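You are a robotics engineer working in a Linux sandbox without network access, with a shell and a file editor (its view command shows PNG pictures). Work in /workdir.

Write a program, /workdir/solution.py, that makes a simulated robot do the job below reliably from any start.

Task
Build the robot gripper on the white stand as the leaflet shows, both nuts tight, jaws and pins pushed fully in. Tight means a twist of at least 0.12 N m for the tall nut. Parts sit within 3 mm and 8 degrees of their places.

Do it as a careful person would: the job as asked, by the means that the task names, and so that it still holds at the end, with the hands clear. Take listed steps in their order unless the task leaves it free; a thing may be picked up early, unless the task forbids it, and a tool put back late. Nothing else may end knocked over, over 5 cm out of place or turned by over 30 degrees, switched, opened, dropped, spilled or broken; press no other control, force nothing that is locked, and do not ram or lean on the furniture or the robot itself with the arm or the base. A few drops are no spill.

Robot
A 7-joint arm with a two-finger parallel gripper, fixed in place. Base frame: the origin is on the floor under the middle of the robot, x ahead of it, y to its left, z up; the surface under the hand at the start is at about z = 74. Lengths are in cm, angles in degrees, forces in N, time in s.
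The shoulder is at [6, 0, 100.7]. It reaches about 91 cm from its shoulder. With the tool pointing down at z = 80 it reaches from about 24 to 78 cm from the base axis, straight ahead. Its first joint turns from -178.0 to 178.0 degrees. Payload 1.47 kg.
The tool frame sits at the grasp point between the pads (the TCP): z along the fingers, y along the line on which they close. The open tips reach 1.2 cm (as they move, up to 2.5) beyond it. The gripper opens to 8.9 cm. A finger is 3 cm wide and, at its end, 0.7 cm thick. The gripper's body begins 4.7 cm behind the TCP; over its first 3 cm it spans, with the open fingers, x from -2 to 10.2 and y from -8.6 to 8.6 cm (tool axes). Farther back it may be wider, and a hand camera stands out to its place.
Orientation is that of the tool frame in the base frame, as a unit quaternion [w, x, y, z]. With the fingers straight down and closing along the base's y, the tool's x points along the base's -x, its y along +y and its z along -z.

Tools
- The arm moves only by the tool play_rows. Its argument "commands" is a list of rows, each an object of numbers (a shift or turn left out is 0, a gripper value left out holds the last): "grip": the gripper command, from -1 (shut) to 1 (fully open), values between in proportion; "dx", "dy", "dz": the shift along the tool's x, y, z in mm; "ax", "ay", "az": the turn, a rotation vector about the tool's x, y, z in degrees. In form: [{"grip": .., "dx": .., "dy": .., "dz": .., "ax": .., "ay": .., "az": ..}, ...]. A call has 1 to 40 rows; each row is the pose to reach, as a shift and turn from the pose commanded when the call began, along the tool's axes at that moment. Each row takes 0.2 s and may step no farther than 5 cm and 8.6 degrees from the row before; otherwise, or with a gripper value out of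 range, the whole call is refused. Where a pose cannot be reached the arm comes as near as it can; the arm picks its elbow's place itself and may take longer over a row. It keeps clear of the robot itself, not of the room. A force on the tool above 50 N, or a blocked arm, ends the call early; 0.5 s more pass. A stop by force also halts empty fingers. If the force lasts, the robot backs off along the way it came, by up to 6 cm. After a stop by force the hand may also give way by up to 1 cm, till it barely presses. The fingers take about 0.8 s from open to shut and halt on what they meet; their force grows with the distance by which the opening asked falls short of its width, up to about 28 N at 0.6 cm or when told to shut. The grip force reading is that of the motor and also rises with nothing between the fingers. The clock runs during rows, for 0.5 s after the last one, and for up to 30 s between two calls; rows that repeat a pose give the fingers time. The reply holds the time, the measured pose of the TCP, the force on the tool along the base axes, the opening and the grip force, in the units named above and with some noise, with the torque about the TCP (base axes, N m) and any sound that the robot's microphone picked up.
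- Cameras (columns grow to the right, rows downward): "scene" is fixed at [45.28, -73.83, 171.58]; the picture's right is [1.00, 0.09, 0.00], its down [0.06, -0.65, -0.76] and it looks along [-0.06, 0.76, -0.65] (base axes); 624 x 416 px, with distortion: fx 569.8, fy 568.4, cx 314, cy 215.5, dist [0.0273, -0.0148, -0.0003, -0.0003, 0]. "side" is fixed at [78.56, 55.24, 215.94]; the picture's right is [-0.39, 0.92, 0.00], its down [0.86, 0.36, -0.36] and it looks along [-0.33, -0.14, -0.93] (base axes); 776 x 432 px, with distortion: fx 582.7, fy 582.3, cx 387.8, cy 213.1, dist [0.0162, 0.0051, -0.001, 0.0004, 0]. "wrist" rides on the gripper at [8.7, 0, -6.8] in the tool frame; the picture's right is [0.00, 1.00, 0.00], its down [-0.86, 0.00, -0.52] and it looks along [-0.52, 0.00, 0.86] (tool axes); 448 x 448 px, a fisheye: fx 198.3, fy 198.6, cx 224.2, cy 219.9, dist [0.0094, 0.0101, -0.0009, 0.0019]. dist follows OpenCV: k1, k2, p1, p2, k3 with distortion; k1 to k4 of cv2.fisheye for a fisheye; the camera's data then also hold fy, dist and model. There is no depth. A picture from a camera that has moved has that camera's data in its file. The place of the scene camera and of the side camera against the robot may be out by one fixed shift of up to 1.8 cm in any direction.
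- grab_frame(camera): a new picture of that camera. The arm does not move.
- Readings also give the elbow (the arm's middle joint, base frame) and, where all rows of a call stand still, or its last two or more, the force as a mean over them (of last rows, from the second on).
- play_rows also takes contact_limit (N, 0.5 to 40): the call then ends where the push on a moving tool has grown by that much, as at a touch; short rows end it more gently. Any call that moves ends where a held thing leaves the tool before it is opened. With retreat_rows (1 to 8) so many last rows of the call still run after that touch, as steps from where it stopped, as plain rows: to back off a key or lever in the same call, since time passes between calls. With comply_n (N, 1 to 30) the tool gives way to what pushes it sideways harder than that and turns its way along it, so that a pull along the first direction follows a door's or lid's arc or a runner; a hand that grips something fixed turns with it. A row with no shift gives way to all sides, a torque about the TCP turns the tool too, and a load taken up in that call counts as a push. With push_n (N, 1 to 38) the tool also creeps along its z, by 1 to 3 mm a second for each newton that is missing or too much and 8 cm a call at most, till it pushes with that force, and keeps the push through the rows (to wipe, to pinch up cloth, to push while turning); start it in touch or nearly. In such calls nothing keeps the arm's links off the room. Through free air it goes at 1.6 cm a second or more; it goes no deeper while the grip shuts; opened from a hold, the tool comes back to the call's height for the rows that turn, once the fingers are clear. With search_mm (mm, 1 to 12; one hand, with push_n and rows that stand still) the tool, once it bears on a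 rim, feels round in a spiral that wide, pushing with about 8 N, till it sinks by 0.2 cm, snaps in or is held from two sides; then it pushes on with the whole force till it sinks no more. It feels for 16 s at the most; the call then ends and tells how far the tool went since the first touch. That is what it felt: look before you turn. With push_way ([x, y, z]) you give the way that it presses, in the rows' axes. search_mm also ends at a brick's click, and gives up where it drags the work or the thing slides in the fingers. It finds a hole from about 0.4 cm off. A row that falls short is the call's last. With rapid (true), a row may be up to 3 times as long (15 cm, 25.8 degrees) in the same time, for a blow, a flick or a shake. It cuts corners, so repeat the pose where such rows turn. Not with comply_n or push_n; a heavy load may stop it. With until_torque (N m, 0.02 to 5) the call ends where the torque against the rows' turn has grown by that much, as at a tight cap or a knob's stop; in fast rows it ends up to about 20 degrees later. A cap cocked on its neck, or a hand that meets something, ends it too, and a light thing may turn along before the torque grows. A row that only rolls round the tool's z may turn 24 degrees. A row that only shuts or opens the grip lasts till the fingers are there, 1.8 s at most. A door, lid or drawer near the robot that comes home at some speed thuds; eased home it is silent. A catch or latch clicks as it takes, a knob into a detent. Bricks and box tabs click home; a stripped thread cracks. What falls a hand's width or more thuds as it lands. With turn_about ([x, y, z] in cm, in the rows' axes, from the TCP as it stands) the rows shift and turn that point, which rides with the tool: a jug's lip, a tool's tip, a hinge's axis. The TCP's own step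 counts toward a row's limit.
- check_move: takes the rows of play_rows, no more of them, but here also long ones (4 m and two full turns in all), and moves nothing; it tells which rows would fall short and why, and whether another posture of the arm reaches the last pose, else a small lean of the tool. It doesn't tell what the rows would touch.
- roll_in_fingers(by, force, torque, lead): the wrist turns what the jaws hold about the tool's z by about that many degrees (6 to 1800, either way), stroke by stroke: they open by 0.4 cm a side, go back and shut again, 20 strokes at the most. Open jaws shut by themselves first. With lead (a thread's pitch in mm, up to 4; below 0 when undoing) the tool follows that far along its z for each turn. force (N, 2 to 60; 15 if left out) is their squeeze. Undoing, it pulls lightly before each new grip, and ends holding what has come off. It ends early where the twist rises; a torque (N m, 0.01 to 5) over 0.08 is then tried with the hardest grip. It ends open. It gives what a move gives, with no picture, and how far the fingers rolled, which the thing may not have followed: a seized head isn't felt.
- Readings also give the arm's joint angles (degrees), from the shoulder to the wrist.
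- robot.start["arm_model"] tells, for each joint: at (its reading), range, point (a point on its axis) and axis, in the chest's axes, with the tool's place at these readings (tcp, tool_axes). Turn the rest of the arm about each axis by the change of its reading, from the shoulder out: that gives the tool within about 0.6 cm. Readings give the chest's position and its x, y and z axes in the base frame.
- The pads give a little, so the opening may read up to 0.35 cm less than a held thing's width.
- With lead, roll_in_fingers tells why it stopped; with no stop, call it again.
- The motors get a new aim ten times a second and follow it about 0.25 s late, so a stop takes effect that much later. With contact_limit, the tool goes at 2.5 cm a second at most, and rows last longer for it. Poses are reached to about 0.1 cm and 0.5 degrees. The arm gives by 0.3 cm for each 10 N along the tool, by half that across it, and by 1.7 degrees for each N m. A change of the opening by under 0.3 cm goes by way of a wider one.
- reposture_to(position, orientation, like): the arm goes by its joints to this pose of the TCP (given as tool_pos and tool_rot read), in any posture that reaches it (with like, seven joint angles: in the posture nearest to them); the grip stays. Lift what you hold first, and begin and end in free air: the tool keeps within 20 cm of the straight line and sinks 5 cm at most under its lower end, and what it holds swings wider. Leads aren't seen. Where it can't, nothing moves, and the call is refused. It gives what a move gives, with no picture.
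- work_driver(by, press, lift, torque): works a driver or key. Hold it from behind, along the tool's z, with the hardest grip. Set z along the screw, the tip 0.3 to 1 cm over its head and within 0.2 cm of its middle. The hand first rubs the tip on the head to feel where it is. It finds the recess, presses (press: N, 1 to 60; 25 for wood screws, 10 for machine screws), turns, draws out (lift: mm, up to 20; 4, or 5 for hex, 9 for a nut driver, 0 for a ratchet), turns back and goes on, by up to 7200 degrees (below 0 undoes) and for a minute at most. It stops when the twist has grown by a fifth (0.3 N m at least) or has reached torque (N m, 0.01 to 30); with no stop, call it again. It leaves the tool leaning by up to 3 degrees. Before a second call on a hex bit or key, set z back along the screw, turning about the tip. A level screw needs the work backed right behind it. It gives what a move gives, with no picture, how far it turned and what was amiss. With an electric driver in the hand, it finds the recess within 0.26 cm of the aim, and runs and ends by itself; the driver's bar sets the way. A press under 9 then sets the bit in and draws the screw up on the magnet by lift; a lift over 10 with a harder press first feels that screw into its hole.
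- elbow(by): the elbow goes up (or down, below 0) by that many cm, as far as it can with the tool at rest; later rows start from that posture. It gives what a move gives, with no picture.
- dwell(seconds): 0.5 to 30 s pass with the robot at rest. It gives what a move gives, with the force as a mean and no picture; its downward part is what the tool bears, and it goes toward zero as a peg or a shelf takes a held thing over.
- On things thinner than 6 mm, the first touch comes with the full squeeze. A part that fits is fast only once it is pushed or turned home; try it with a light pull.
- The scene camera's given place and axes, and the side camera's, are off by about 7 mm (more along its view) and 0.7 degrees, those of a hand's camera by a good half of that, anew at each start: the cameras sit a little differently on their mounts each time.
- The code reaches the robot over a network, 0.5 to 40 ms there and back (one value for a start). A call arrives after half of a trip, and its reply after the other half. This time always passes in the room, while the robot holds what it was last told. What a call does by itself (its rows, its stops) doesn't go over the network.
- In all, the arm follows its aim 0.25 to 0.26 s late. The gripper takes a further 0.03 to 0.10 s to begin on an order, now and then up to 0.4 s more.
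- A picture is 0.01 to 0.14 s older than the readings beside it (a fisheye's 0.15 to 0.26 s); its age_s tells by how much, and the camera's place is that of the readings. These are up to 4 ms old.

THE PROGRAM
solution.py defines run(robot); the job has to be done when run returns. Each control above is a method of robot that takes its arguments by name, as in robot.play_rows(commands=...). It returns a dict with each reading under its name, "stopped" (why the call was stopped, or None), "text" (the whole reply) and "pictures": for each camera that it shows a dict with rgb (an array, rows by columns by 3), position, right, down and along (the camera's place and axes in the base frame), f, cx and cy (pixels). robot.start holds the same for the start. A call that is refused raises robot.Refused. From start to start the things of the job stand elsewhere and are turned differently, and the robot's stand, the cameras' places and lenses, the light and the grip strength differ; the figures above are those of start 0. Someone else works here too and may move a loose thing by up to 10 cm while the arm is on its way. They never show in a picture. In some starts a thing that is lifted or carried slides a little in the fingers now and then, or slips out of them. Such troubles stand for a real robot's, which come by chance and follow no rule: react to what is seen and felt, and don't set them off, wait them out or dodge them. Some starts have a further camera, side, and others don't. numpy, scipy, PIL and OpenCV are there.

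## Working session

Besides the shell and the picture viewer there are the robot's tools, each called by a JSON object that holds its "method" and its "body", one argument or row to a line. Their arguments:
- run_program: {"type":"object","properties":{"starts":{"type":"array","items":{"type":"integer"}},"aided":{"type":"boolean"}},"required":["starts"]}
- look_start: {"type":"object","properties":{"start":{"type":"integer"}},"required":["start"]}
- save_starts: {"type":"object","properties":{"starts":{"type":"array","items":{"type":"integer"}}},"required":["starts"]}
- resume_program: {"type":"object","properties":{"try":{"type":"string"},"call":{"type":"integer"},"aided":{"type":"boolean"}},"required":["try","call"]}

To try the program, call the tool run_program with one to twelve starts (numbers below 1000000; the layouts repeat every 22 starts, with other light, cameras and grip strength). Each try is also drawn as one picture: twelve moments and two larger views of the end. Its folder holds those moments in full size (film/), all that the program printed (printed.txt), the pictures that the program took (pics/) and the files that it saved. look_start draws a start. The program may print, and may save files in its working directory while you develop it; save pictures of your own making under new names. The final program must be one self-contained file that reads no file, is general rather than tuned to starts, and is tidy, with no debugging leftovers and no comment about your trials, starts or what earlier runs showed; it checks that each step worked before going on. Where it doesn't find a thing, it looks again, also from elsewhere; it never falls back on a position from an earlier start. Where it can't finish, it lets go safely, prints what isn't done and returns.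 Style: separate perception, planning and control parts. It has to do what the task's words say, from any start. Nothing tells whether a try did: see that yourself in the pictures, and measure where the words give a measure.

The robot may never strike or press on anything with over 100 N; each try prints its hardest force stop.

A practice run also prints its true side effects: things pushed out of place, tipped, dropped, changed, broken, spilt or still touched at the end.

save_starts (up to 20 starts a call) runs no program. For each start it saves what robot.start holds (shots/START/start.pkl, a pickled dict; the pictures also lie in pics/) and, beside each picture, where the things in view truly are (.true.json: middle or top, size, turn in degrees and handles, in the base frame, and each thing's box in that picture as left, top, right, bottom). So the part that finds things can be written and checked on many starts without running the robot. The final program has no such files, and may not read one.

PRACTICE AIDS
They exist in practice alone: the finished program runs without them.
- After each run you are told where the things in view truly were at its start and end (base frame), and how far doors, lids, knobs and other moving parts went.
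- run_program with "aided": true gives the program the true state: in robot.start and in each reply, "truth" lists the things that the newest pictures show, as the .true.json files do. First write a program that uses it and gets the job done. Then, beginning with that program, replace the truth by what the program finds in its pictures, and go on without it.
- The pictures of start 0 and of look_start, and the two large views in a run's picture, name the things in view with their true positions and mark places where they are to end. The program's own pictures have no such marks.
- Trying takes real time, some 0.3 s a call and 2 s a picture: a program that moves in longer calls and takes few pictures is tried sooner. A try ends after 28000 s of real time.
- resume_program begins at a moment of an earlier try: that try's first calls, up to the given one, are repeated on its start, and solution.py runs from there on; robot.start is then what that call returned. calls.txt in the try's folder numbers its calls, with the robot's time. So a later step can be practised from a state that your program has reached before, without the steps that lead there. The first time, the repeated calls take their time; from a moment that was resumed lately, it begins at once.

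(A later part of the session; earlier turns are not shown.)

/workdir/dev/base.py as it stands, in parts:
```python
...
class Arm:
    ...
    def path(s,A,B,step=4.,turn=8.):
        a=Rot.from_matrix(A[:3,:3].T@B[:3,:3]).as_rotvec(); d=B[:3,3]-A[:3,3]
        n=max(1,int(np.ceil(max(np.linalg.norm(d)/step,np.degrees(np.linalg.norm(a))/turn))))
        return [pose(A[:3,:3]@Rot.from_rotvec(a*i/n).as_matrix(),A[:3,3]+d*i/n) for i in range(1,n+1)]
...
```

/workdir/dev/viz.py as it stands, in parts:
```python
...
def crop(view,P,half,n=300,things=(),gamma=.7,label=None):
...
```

View /workdir/pics/v.png

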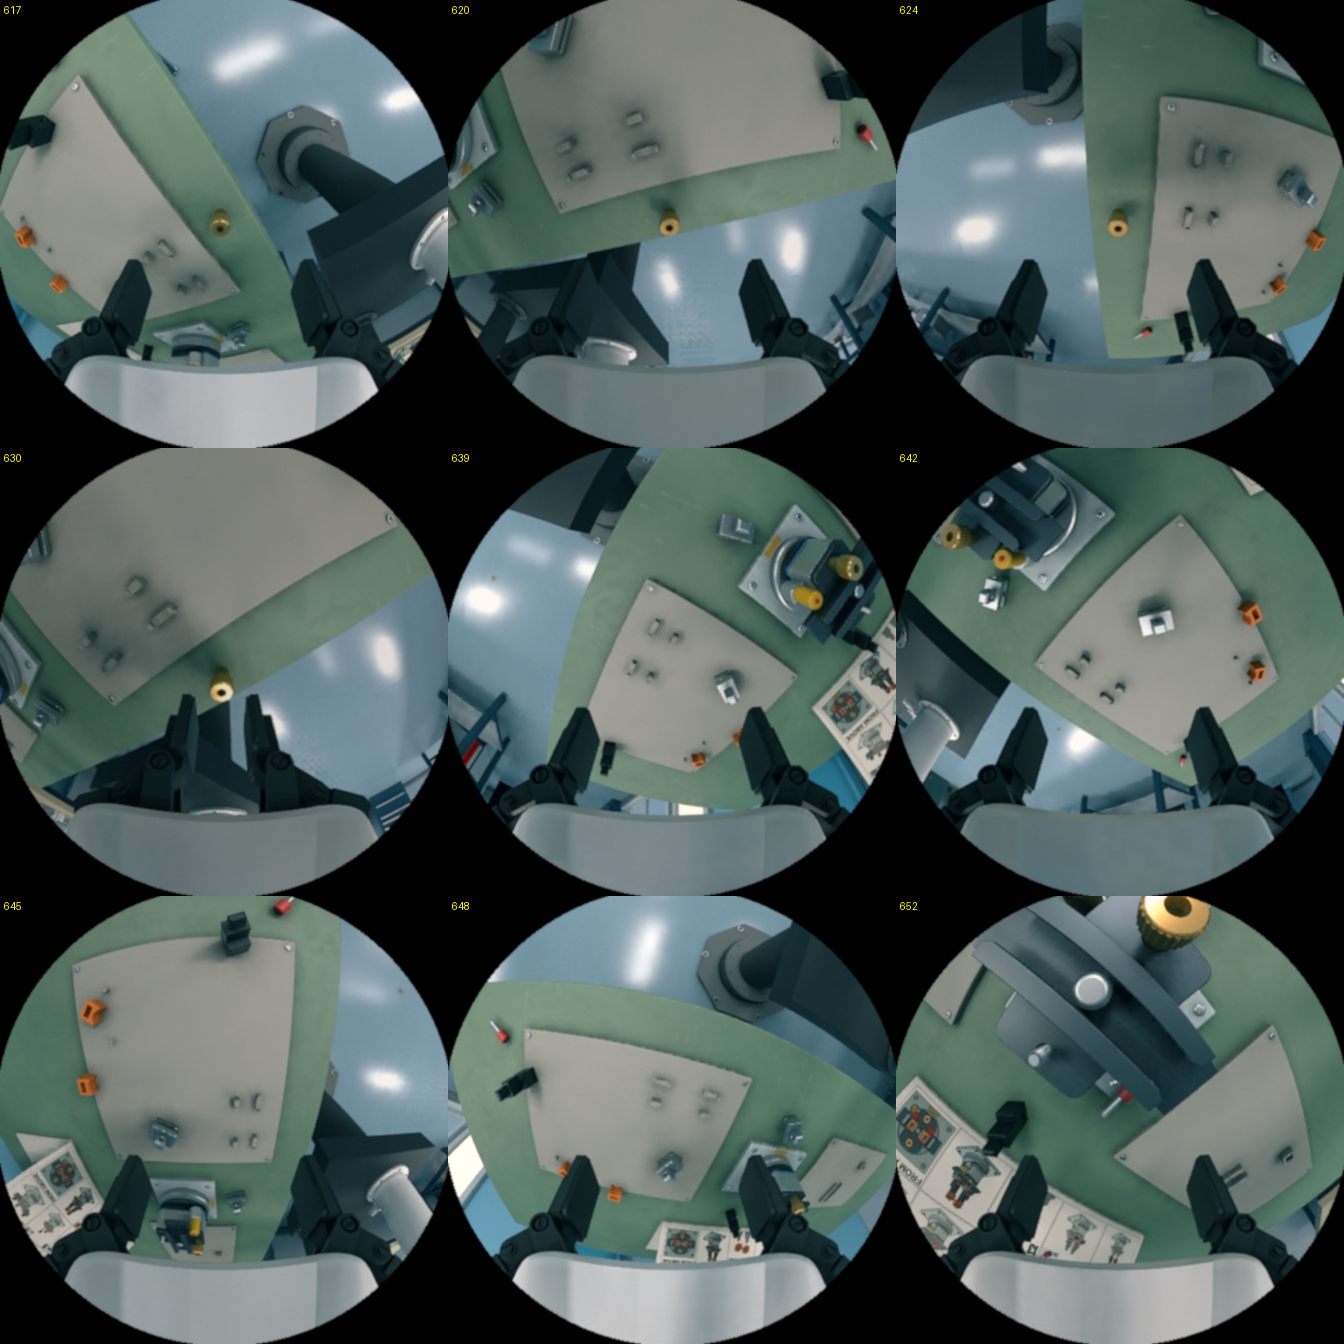

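{"method": "run_program", "body": {
  "starts": [5000,5001,5002,5003,5004,5005,5006,5008,5010,5011,5012]
}}

```text
start 5000: the program ran to its end; ended at 1939 s after 1099 calls; force stops 0; side effects: none; picture: runs/039_start5000/film.png
truly, at the start (base frame, cm): adapter plate middle [57.9, -2.9, 75.3], turned -39.0 degrees; flat gasket middle [61.0, 7.5, 75.8], turned -90.0 degrees; gripper housing middle [57.2, 16.1, 76.6], turned -119.0 degrees; return spring middle [43.0, 15.4, 74.8], turned 165.0 degrees; gripper piston middle [71.8, 16.0, 75.7], turned 121.0 degrees; piston sensor middle [42.7, -21.7, 76.2], turned 11.0 degrees; jaw guide middle [61.0, -35.5, 75.8], turned -90.0 degrees; base jaw middle [66.6, -17.1, 76.0], turned 127.0 degrees; gripper finger middle [48.1, -34.4, 77.9], turned -15.0 degrees; locking pin middle [41.4, -30.7, 74.7], turned -177.0 degrees; finger pad middle [40.2, -48.1, 75.0], turned 172.0 degrees; base jaw middle [41.3, -63.2, 76.0], turned 8.0 degrees; gripper finger middle [58.6, -47.5, 77.9], turned -151.0 degrees; locking pin middle [46.3, -59.8, 74.7], turned 2.0 degrees; finger pad middle [54.3, -41.4, 75.8], turned 7.0 degrees; tall nut middle [53.7, -12.7, 76.3], turned -7.0 degrees
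truly, at the end (base frame, cm): adapter plate middle [57.0, -17.1, 77.5], turned -90.0 degrees; flat gasket middle [57.0, -17.1, 78.2], turned -90.0 degrees; gripper housing middle [57.0, -18.1, 80.1], turned -90.0 degrees; return spring middle [57.0, -17.0, 79.7], turned 112.0 degrees; gripper piston middle [57.0, -17.0, 82.2], turned 78.0 degrees; piston sensor middle [54.3, -20.6, 80.9], turned -55.0 degrees; jaw guide middle [57.0, -17.1, 82.9], turned -90.0 degrees; base jaw middle [57.0, -19.3, 84.6], turned 89.0 degrees; gripper finger middle [57.0, -19.3, 88.0], turned -91.0 degrees; locking pin middle [56.4, -19.3, 85.7], turned -89.0 degrees; finger pad middle [57.1, -15.2, 90.4], turned 90.0 degrees; base jaw middle [57.0, -14.7, 84.6], turned 90.0 degrees; gripper finger middle [57.1, -14.7, 88.0], turned 90.0 degrees; locking pin middle [56.4, -14.7, 85.7], turned -89.0 degrees; finger pad middle [57.0, -18.7, 90.4], turned -91.0 degrees; tall nut middle [54.0, -17.0, 83.9], turned 13.0 degrees
The gripper is built.

start 5001: the program ran to its end; ended at 1766 s after 1001 calls; force stops 0; side effects: none; picture: runs/039_start5001/film.png
truly, at the start (base frame, cm): adapter plate middle [30.0, 55.9, 75.3], turned -142.0 degrees; flat gasket middle [23.7, 62.6, 75.8], turned -45.0 degrees; gripper housing middle [20.8, 71.3, 76.6], turned 49.0 degrees; return spring middle [12.9, 64.5, 75.6], turned 102.0 degrees; gripper piston middle [7.6, 52.3, 75.7], turned -73.0 degrees; piston sensor middle [43.6, 48.3, 74.7], turned -71.0 degrees; jaw guide middle [48.8, 44.8, 75.6], turned 43.0 degrees; base jaw middle [48.7, 29.2, 76.8], turned 180.0 degrees; gripper finger middle [25.5, 32.4, 77.1], turned -86.0 degrees; locking pin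 middle [35.9, 33.5, 74.7], turned 52.0 degrees; finger pad middle [70.1, 43.2, 75.0], turned 159.0 degrees; base jaw middle [60.9, 20.5, 76.8], turned -173.0 degrees; gripper finger middle [61.5, 1.9, 77.1], turned 124.0 degrees; locking pin middle [67.7, 29.7, 76.0], turned 175.0 degrees; finger pad middle [73.2, 8.7, 75.0], turned -41.0 degrees; tall nut middle [64.6, 5.5, 75.3], turned -176.0 degrees
truly, at the end (base frame, cm): adapter plate middle [38.2, 42.4, 77.5], turned 135.0 degrees; flat gasket middle [38.2, 42.4, 78.2], turned -45.0 degrees; gripper housing middle [38.9, 41.6, 80.1], turned -45.0 degrees; return spring middle [38.3, 42.5, 79.7], turned 63.0 degrees; gripper piston middle [38.2, 42.4, 82.2], turned -101.0 degrees; piston sensor middle [38.9, 37.9, 80.9], turned 12.0 degrees; jaw guide middle [38.2, 42.4, 82.9], turned -45.0 degrees; base jaw middle [39.8, 40.8, 84.6], turned -45.0 degrees; gripper finger middle [39.9, 40.9, 88.0], turned -45.0 degrees; locking pin middle [39.4, 40.4, 85.7], turned 134.0 degrees; finger pad middle [39.5, 41.3, 90.4], turned -45.0 degrees; base jaw middle [36.5, 44.1, 84.6], turned -44.0 degrees; gripper finger middle [36.6, 44.1, 88.0], turned 136.0 degrees; locking pin middle [36.1, 43.6, 85.7], turned -49.0 degrees; finger pad middle [37.0, 43.7, 90.4], turned 136.0 degrees; tall nut middle [40.3, 44.6, 83.9], turned -151.0 degrees
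The gripper is built.

start 5002: the program ran to its end; ended at 2009 s after 1166 calls; force stops 0; side effects: none; picture: runs/039_start5002/film.png
truly, at the start (base frame, cm): adapter plate middle [28.2, 33.4, 75.0], turned 74.0 degrees; flat gasket middle [37.6, 47.5, 75.8], turned -27.0 degrees; gripper housing middle [20.2, 50.9, 76.6], turned -127.0 degrees; return spring middle [40.3, 38.3, 75.6], turned 163.0 degrees; gripper piston middle [38.0, 21.8, 75.7], turned 3.0 degrees; piston sensor middle [38.1, 33.7, 77.0], turned -50.0 degrees; jaw guide middle [79.8, -2.1, 75.6], turned 79.0 degrees; base jaw middle [50.7, 10.8, 76.8], turned -70.0 degrees; gripper finger middle [63.0, 31.9, 77.1], turned -149.0 degrees; locking pin middle [51.4, 3.3, 74.7], turned -13.0 degrees; finger pad middle [44.8, 16.7, 75.0], turned 108.0 degrees; base jaw middle [62.6, 16.2, 76.8], turned 92.0 degrees; gripper finger middle [59.9, 25.3, 75.8], turned -168.0 degrees; locking pin middle [57.5, 39.5, 74.7], turned -76.0 degrees; finger pad middle [77.5, 9.1, 75.8], turned 83.0 degrees; tall nut middle [57.6, -2.6, 75.3], turned 76.0 degrees
truly, at the end (base frame, cm): adapter plate middle [52.3, 28.3, 77.5], turned 136.0 degrees; flat gasket middle [52.3, 28.3, 78.2], turned -44.0 degrees; gripper housing middle [53.1, 27.5, 80.1], turned -45.0 degrees; return spring middle [52.3, 28.3, 79.7], turned 146.0 degrees; gripper piston middle [52.3, 28.3, 82.2], turned -11.0 degrees; piston sensor middle [53.0, 23.8, 80.9], turned -138.0 degrees; jaw guide middle [52.4, 28.3, 82.9], turned -45.0 degrees; base jaw middle [50.7, 30.0, 84.6], turned 135.0 degrees; gripper finger middle [50.8, 30.0, 88.0], turned 135.0 degrees; locking pin middle [50.3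, 29.6, 85.7], turned -46.0 degrees; finger pad middle [53.6, 27.1, 90.4], turned -45.0 degrees; base jaw middle [54.0, 26.7, 84.6], turned -45.0 degrees; gripper finger middle [54.0, 26.7, 88.0], turned -45.0 degrees; locking pin middle [53.6, 26.3, 85.7], turned -45.0 degrees; finger pad middle [51.2, 29.6, 90.4], turned 135.0 degrees; tall nut middle [54.4, 30.4, 83.9], turned 83.0 degrees
adapter plate: the adapter has been moved
adapter plate: the adapter is not where it was seen
front nut: the fingers met something on their way to the part
right finger: the part has slipped out of the fingers
right finger: the part has slipped out of the fingers
The gripper is built.

start 5003: the program ran to its end; ended at 1788 s after 997 calls; force stops 0; side effects: none; picture: runs/039_start5003/film.png
truly, at the start (base frame, cm): adapter plate middle [40.0, 29.1, 75.1], turned -44.0 degrees; flat gasket middle [37.3, 48.6, 75.8], turned -44.0 degrees; gripper housing middle [32.2, 59.5, 76.6], turned -102.0 degrees; return spring middle [26.9, 48.1, 75.6], turned 93.0 degrees; gripper piston middle [62.9, 31.3, 75.7], turned -154.0 degrees; piston sensor middle [43.2, 23.6, 76.2], turned -115.0 degrees; jaw guide middle [48.1, 17.1, 75.5], turned -140.0 degrees; base jaw middle [50.2, 7.1, 76.0], turned -64.0 degrees; gripper finger middle [81.2, -6.9, 77.1], turned 175.0 degrees; locking pin middle [70.6, 8.6, 75.5], turned -131.0 degrees; finger pad middle [56.6, 0.3, 75.0], turned -61.0 degrees; base jaw middle [61.0, 20.9, 76.8], turned 11.0 degrees; gripper finger middle [65.8, -8.8, 77.1], turned 73.0 degrees; locking pin middle [69.7, -13.7, 74.7], turned 103.0 degrees; finger pad middle [72.0, 24.8, 75.4], turned -30.0 degrees; tall nut middle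 [78.4, -1.2, 76.1], turned -137.0 degrees
truly, at the end (base frame, cm): adapter plate middle [52.4, 28.3, 77.5], turned -45.0 degrees; gripper housing middle [53.1, 27.5, 80.1], turned -45.0 degrees; return spring middle [52.4, 28.2, 79.7], turned 46.0 degrees; gripper piston middle [52.3, 28.3, 82.2], turned -148.0 degrees; piston sensor middle [53.0, 23.7, 80.9], turned 156.0 degrees; jaw guide middle [52.4, 28.3, 82.9], turned 135.0 degrees; base jaw middle [50.7, 30.0, 84.6], turned 135.0 degrees; gripper finger middle [50.7, 30.1, 88.0], turned 135.0 degrees; locking pin middle [53.5, 26.3, 85.7], turned -46.0 degrees; finger pad middle [51.1, 29.6, 90.4], turned 135.0 degrees; base jaw middle [54.0, 26.7, 84.6], turned -46.0 degrees; gripper finger middle [54.0, 26.7, 88.0], turned -46.0 degrees; locking pin middle [50.3, 29.6, 85.7], turned -46.0 degrees; finger pad middle [53.6, 27.1, 90.4], turned -46.0 degrees; tall nut middle [54.4, 30.4, 83.9], turned -92.0 degrees; tall nut middle [50.2, 26.2, 83.9], turned -156.0 degrees
The gripper is built.

start 5004: the program ran to its end; ended at 1693 s after 944 calls; force stops 0; side effects: none; picture: runs/039_start5004/film.png
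truly, at the start (base frame, cm): adapter plate middle [48.4, 13.5, 75.3], turned -90.0 degrees; flat gasket middle [49.2, 20.9, 75.8], turned -90.0 degrees; gripper housing middle [37.0, 31.6, 76.6], turned 12.0 degrees; return spring middle [40.9, 7.6, 75.3], turned 5.0 degrees; gripper piston middle [56.8, 31.0, 76.5], turned 18.0 degrees; piston sensor middle [29.5, -4.2, 76.2], turned 132.0 degrees; jaw guide middle [37.6, -6.5, 75.5], turned 141.0 degrees; base jaw middle [34.8, 3.4, 76.0], turned 149.0 degrees; gripper finger middle [27.7, -38.1, 75.1], turned -135.0 degrees; locking pin middle [46.6, 5.4, 74.7], turned -60.0 degrees; finger pad middle [30.6, -24.1, 75.0], turned 63.0 degrees; base jaw middle [47.1, -50.5, 76.0], turned -52.0 degrees; gripper finger middle [50.2, -26.5, 77.9], turned 50.0 degrees; locking pin middle [60.3, -8.0, 74.7], turned -148.0 degrees; finger pad middle [40.7, -30.6, 75.8], turned 110.0 degrees; tall nut middle [45.3, -25.3, 76.1], turned -146.0 degrees
truly, at the end (base frame, cm): adapter plate middle [47.0, -2.0, 77.5], turned -90.0 degrees; flat gasket middle [47.0, -2.0, 78.2], turned 90.0 degrees; gripper housing middle [47.0, -3.2, 80.1], turned -90.0 degrees; return spring middle [47.1, -2.0, 79.7], turned 105.0 degrees; gripper piston middle [47.0, -2.0, 82.3], turned -11.0 degrees; piston sensor middle [44.3, -5.7, 80.9], turned -135.0 degrees; jaw guide middle [47.0, -2.0, 82.9], turned -91.0 degrees; base jaw middle [47.0, -4.3, 84.6], turned -91.0 degrees; gripper finger middle [47.1, 0.4, 88.0], turned 89.0 degrees; locking pin middle [46.4, 0.4, 85.7], turned 73.0 degrees; finger pad middle [47.1, -3.7, 90.4], turned -91.0 degrees; base jaw middle [47.1, 0.4, 84.6], turned 89.0 degrees; gripper finger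 middle [47.0, -4.3, 88.0], turned -91.0 degrees; locking pin middle [46.4, -4.3, 85.7], turned -90.0 degrees; finger pad middle [47.1, -0.2, 90.4], turned 89.0 degrees; tall nut middle [50.0, -2.0, 83.9], turned -140.0 degrees
The gripper is built.

start 5005: the program ran to its end; ended at 1786 s after 1045 calls; force stops 0; side effects: none; picture: runs/039_start5005/film.png
truly, at the start (base frame, cm): adapter plate middle [62.1, 23.2, 74.5], turned -53.0 degrees; flat gasket middle [50.1, 8.3, 75.4], turned -106.0 degrees; gripper housing middle [46.3, 22.0, 76.6], turned 89.0 degrees; return spring middle [33.1, -4.6, 74.8], turned -146.0 degrees; gripper piston middle [57.1, -16.8, 75.7], turned -107.0 degrees; piston sensor middle [60.8, 7.6, 74.8], turned 86.0 degrees; jaw guide middle [59.1, -58.2, 75.0], turned -98.0 degrees; base jaw middle [61.3, -10.0, 76.0], turned -145.0 degrees; gripper finger middle [62.8, -37.5, 77.1], turned 97.0 degrees; locking pin middle [41.2, 4.4, 75.5], turned -141.0 degrees; finger pad middle [44.9, -22.6, 75.8], turned 31.0 degrees; base jaw middle [51.5, -43.2, 76.8], turned 26.0 degrees; gripper finger middle [33.5, -54.7, 75.0], turned -1.0 degrees; locking pin middle [55.6, -6.5, 74.7], turned 57.0 degrees; finger pad middle [47.6, -53.9, 75.0], turned 169.0 degrees; tall nut middle [29.8, -16.4, 75.3], turned -178.0 degrees
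truly, at the end (base frame, cm): adapter plate middle [47.0, -12.0, 77.5], turned -90.0 degrees; flat gasket middle [47.0, -12.0, 78.2], turned 90.0 degrees; gripper housing middle [47.0, -13.1, 80.1], turned -90.0 degrees; return spring middle [46.9, -12.0, 79.7], turned -156.0 degrees; gripper piston middle [47.0, -12.0, 82.2], turned -102.0 degrees; piston sensor middle [44.3, -15.7, 80.9], turned 162.0 degrees; jaw guide middle [47.0, -12.1, 82.9], turned -90.0 degrees; base jaw middle [47.0, -14.3, 84.6], turned 90.0 degrees; gripper finger middle [47.1, -14.3, 88.0], turned -90.0 degrees; locking pin middle [46.5, -9.6, 85.7], turned -91.0 degrees; finger pad middle [47.1, -13.7, 90.4], turned -90.0 degrees; base jaw middle [47.1, -9.7, 84.6], turned 90.0 degrees; gripper finger middle [47.1, -9.6, 88.0], turned 90.0 degrees; locking pin middle [46.4, -14.3, 85.7], turned -90.0 degrees; finger pad middle [47.1, -10.2, 90.4], turned 90.0 degrees; tall nut middle [44.0, -12.0, 83.9], turned 180.0 degrees
left jaw: the part has slipped out of the fingers
left finger: the part has slipped out of the fingers
left finger: the part has slipped out of the fingers
The gripper is built.

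start 5006: the program ran to its end; ended at 1841 s after 1028 calls; force stops 0; side effects: none; picture: runs/039_start5006/film.png
truly, at the start (base frame, cm): adapter plate middle [36.6, 49.7, 75.3], turned -57.0 degrees; flat gasket middle [26.4, 53.3, 75.6], turned -67.0 degrees; gripper housing middle [24.7, 71.4, 76.5], turned -131.0 degrees; return spring middle [36.1, 22.8, 74.8], turned -20.0 degrees; gripper piston middle [50.9, 45.7, 75.7], turned -14.0 degrees; piston sensor middle [32.1, 32.3, 76.2], turned 28.0 degrees; jaw guide middle [62.4, 30.2, 75.8], turned 95.0 degrees; base jaw middle [24.6, 33.0, 76.0], turned -176.0 degrees; gripper finger middle [83.1, 12.8, 75.1], turned -30.0 degrees; locking pin middle [65.6, 15.4, 75.5], turned 71.0 degrees; finger pad middle [48.1, 22.8, 75.8], turned 34.0 degrees; base jaw middle [55.8, 13.1, 76.8], turned 79.0 degrees; gripper finger middle [62.6, 9.9, 77.9], turned 104.0 degrees; locking pin middle [75.8, 16.1, 75.5], turned -67.0 degrees; finger pad middle [57.8, 19.8, 75.8], turned 164.0 degrees; tall nut middle [50.3, 4.7, 75.3], turned -164.0 degrees
truly, at the end (base frame, cm): adapter plate middle [45.3, 35.4, 77.5], turned -45.0 degrees; flat gasket middle [45.3, 35.4, 78.2], turned -45.0 degrees; gripper housing middle [46.0, 34.6, 80.1], turned -46.0 degrees; gripper piston middle [45.2, 35.4, 82.3], turned -11.0 degrees; piston sensor middle [45.9, 30.9, 80.9], turned -67.0 degrees; jaw guide middle [45.3, 35.4, 82.9], turned -45.0 degrees; base jaw middle [43.5, 37.1, 84.6], turned 135.0 degrees; gripper finger middle [43.5, 37.1, 88.0], turned 135.0 degrees; locking pin middle [46.5, 33.4, 85.7], turned -43.0 degrees; finger pad middle [46.5, 34.3, 90.4], turned -45.0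 degrees; base jaw middle [46.9, 33.9, 84.6], turned -45.0 degrees; gripper finger middle [46.9, 33.9, 88.0], turned -45.0 degrees; locking pin middle [43.1, 36.7, 85.7], turned -47.0 degrees; finger pad middle [43.9, 36.7, 90.4], turned 135.0 degrees; tall nut middle [43.1, 33.2, 83.9], turned -148.0 degrees; tall nut middle [47.4, 37.5, 83.9], turned -152.0 degrees
spring: the part has slipped out of the fingers
The gripper is built.

start 5008: the program ran to its end; ended at 1889 s after 1056 calls; force stops 0; side effects: none; picture: runs/039_start5008/film.png
truly, at the start (base frame, cm): adapter plate middle [11.8, 39.8, 74.5], turned 180.0 degrees; flat gasket middle [23.6, 55.9, 75.8], turned -29.0 degrees; gripper housing middle [16.0, 61.0, 76.6], turned -137.0 degrees; return spring middle [44.4, 34.2, 75.8], turned -30.0 degrees; gripper piston middle [33.2, 27.3, 75.7], turned -3.0 degrees; piston sensor middle [18.3, 35.8, 76.2], turned -152.0 degrees; jaw guide middle [38.9, 44.9, 75.7], turned 153.0 degrees; base jaw middle [43.1, 28.7, 76.0], turned 62.0 degrees; gripper finger middle [47.1, 35.2, 75.2], turned -158.0 degrees; locking pin middle [25.5, 46.9, 75.5], turned -1.0 degrees; finger pad middle [58.0, -4.6, 75.0], turned -118.0 degrees; base jaw middle [59.0, 13.1, 76.8], turned 106.0 degrees; gripper finger middle [53.9, 6.4, 77.9], turned 31.0 degrees; locking pin middle [35.4, 21.5, 74.7], turned 131.0 degrees; finger pad middle [73.9, 7.7, 75.0], turned 91.0 degrees; tall nut middle [42.5, 5.0, 75.3], turned -85.0 degrees
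truly, at the end (base frame, cm): adapter plate middle [38.2, 35.4, 77.5], turned 135.0 degrees; flat gasket middle [38.2, 35.4, 78.2], turned -45.0 degrees; gripper housing middle [39.0, 34.6, 80.1], turned -45.0 degrees; return spring middle [38.2, 35.3, 79.7], turned -41.0 degrees; gripper piston middle [38.2, 35.4, 82.3], turned -10.0 degrees; piston sensor middle [38.8, 30.9, 80.9], turned 98.0 degrees; jaw guide middle [38.2, 35.4, 82.9], turned 134.0 degrees; base jaw middle [39.8, 33.8, 84.6], turned 135.0 degrees; gripper finger middle [39.8, 33.8, 88.0], turned -45.0 degrees; locking pin middle [36.1, 36.7, 85.7], turned -46.0 degrees; finger pad middle [39.4, 34.3, 90.4], turned -45.0 degrees; base jaw middle [36.6, 37.2, 84.6], turned -45.0 degrees; gripper finger middle [36.6, 37.2, 88.0], turned 135.0 degrees; locking pin middle [39.4, 33.4, 85.7], turned -50.0 degrees; finger pad middle [37.0, 36.8, 90.4], turned 135.0 degrees; tall nut middle [36.1, 33.2, 83.9], turned -66.0 degrees
right pin: the pin has been moved
right pin: the pin is not where it was seen
The gripper is built.

start 5010: the program ran to its end; ended at 1860 s after 1069 calls; force stops 0; side effects: none; picture: runs/039_start5010/film.png
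truly, at the start (base frame, cm): adapter plate middle [45.2, 42.0, 75.1], turned -70.0 degrees; flat gasket middle [54.3, 29.4, 75.4], turned -101.0 degrees; gripper housing middle [70.3, 41.7, 76.3], turned 82.0 degrees; return spring middle [49.4, 3.4, 74.8], turned -121.0 degrees; gripper piston middle [41.2, 4.0, 75.7], turned 106.0 degrees; piston sensor middle [66.5, 11.2, 76.2], turned 65.0 degrees; jaw guide middle [60.4, -16.8, 75.8], turned -150.0 degrees; base jaw middle [47.8, -26.8, 76.8], turned 171.0 degrees; gripper finger middle [49.1, -31.0, 77.9], turned 169.0 degrees; locking pin middle [40.1, -30.6, 74.7], turned 171.0 degrees; finger pad middle [57.4, -26.9, 75.8], turned -85.0 degrees; base jaw middle [41.8, 10.9, 76.0], turned 15.0 degrees; gripper finger middle [65.9, -34.8, 75.1], turned -34.0 degrees; locking pin middle [60.0, 16.2, 74.7], turned -80.0 degrees; finger pad middle [53.7, -39.0, 75.0], turned -162.0 degrees; tall nut middle [70.6, 16.5, 75.3], turned 73.0 degrees
truly, at the end (base frame, cm): adapter plate middle [57.0, 8.0, 77.5], turned -90.0 degrees; flat gasket middle [57.0, 8.0, 78.2], turned -90.0 degrees; gripper housing middle [57.0, 6.9, 80.1], turned -91.0 degrees; return spring middle [57.1, 8.1, 79.7], turned -111.0 degrees; gripper piston middle [57.0, 8.1, 82.2], turned 109.0 degrees; piston sensor middle [54.3, 4.4, 80.9], turned 147.0 degrees; jaw guide middle [57.0, 8.0, 82.9], turned -90.0 degrees; base jaw middle [57.1, 10.4, 84.6], turned 91.0 degrees; gripper finger middle [57.1, 5.7, 88.0], turned -90.0 degrees; locking pin middle [56.4, 10.4, 85.7], turned -73.0 degrees; finger pad middle [57.1, 6.4, 90.4], turned -91.0 degrees; base jaw middle [57.1, 5.8, 84.6], turned 90.0 degrees; gripper finger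 middle [57.1, 10.4, 88.0], turned 91.0 degrees; locking pin middle [56.4, 5.7, 85.7], turned 90.0 degrees; finger pad middle [57.1, 9.8, 90.4], turned 91.0 degrees; tall nut middle [54.0, 8.0, 83.9], turned 39.0 degrees
clearing the stand: the fingers met something on their way to the part
front nut: the nut has been moved
front nut: the nut is not where it was seen
The gripper is built.

start 5011: the program ran to its end; ended at 1760 s after 1006 calls; force stops 0; side effects: none; picture: runs/039_start5011/film.png
truly, at the start (base frame, cm): adapter plate middle [34.6, 21.0, 74.5], turned 115.0 degrees; flat gasket middle [34.9, 45.5, 75.8], turned -45.0 degrees; gripper housing middle [41.1, 38.5, 76.6], turned 113.0 degrees; return spring middle [38.9, 10.8, 74.8], turned 141.0 degrees; gripper piston middle [12.2, 51.8, 75.7], turned -178.0 degrees; piston sensor middle [48.4, 45.7, 76.2], turned -128.0 degrees; jaw guide middle [68.4, 7.8, 75.8], turned 128.0 degrees; base jaw middle [47.7, 15.9, 76.6], turned -167.0 degrees; gripper finger middle [81.2, 18.5, 77.1], turned -67.0 degrees; locking pin middle [56.1, 23.2, 75.3], turned 46.0 degrees; finger pad middle [55.4, 8.0, 75.8], turned -87.0 degrees; base jaw middle [61.8, 24.7, 76.5], turned 167.0 degrees; gripper finger middle [84.3, -3.7, 77.1], turned 101.0 degrees; locking pin middle [49.0, 32.3, 75.3], turned 136.0 degrees; finger pad middle [49.8, 4.5, 75.8], turned 175.0 degrees; tall nut middle [47.8, -1.6, 75.3], turned -30.0 degrees
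truly, at the end (base frame, cm): adapter plate middle [48.8, 24.7, 77.5], turned 135.0 degrees; flat gasket middle [48.8, 24.7, 78.2], turned -45.0 degrees; gripper housing middle [49.6, 24.0, 80.1], turned -45.0 degrees; return spring middle [48.9, 24.7, 79.7], turned 145.0 degrees; gripper piston middle [48.8, 24.8, 82.3], turned 124.0 degrees; piston sensor middle [49.4, 20.3, 80.9], turned 119.0 degrees; jaw guide middle [48.7, 24.8, 82.9], turned 135.0 degrees; base jaw middle [50.4, 23.2, 84.6], turned 135.0 degrees; gripper finger middle [50.4, 23.2, 88.0], turned -45.0 degrees; locking pin middle [50.0, 22.7, 85.7], turned -43.0 degrees; finger pad middle [50.0, 23.6, 90.4], turned -45.0 degrees; base jaw middle [47.1, 26.5, 84.6], turned -45.0 degrees; gripper finger middle [47.1, 26.5, 88.0], turned 135.0 degrees; locking pin middle [46.7, 26.0, 85.7], turned -61.0 degrees; finger pad middle [47.5, 26.1, 90.4], turned 135.0 degrees; tall nut middle [50.9, 26.9, 83.9], turned -20.0 degrees
front nut: the nut is not where it was seen
left pad: the part has slipped out of the fingers
The gripper is built.

start 5012: the program ran to its end; ended at 1670 s after 904 calls; force stops 0; side effects: none; picture: runs/039_start5012/film.png
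truly, at the start (base frame, cm): adapter plate middle [43.6, -31.0, 75.3], turned 112.0 degrees; flat gasket middle [51.0, 13.0, 75.8], turned -76.0 degrees; gripper housing middle [52.7, 25.8, 76.6], turned -178.0 degrees; return spring middle [42.1, 19.8, 75.6], turned 128.0 degrees; gripper piston middle [33.0, 12.2, 75.7], turned 65.0 degrees; piston sensor middle [61.8, 7.9, 76.2], turned 178.0 degrees; jaw guide middle [38.3, 0.2, 75.7], turned 129.0 degrees; base jaw middle [50.9, -51.5, 76.8], turned 170.0 degrees; gripper finger middle [34.7, -56.7, 77.1], turned -32.0 degrees; locking pin middle [35.5, -11.8, 74.7], turned 179.0 degrees; finger pad middle [30.1, -49.7, 75.0], turned -130.0 degrees; base jaw middle [31.0, -27.4, 76.5], turned -153.0 degrees; gripper finger middle [52.0, -36.1, 77.9], turned 56.0 degrees; locking pin middle [55.2, -7.4, 74.7], turned -151.0 degrees; finger pad middle [29.6, -32.2, 75.0], turned 35.0 degrees; tall nut middle [53.0, -31.6, 76.1], turned 17.0 degrees
truly, at the end (base frame, cm): adapter plate middle [47.0, -12.0, 77.5], turned 90.0 degrees; flat gasket middle [47.0, -12.0, 78.2], turned -90.0 degrees; gripper housing middle [46.9, -13.1, 80.1], turned -90.0 degrees; return spring middle [46.8, -12.0, 79.7], turned 63.0 degrees; gripper piston middle [47.0, -12.0, 82.3], turned 33.0 degrees; piston sensor middle [44.2, -15.7, 80.9], turned 78.0 degrees; jaw guide middle [47.0, -12.1, 82.9], turned 90.0 degrees; base jaw middle [47.1, -9.7, 84.6], turned 90.0 degrees; gripper finger middle [47.1, -9.7, 88.0], turned 90.0 degrees; locking pin middle [46.5, -14.3, 85.7], turned -88.0 degrees; finger pad middle [47.1, -10.3, 90.4], turned 90.0 degrees; base jaw middle [47.1, -14.3, 84.6], turned -90.0 degrees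; gripper finger middle [47.1, -14.3, 88.0], turned -90.0 degrees; locking pin middle [46.5, -9.7, 85.7], turned -91.0 degrees; finger pad middle [47.1, -13.7, 90.4], turned -91.0 degrees; tall nut middle [50.0, -12.0, 83.9], turned 38.0 degrees
The gripper is built.
```

```bash
cd /workdir && python - <<'E'
import glob,re,os
from PIL import Image, ImageDraw
runs=sorted(glob.glob('runs/039_*'))
S=300
W=Image.new('RGB',(S*6,S*4))
k=0
for r in runs:
    ps=sorted(glob.glob(r+'/pics/*_wrist.png'),key=lambda p:int(os.path.basename(p).split('_')[0]))
    for p in (ps[-1],ps[-3]):
        im=Image.open(p).convert('RGB').crop((124,120,324,320)).resize((S,S),Image.LANCZOS)
        ImageDraw.Draw(im).text((4,4),r[-4:]+' '+os.path.basename(p)[:-10],fill=(255,255,0))
        W.paste(im,(S*(k%6),S*(k//6)));k+=1
W.save('pics/v.png')
E
```

```text
(no output)
```

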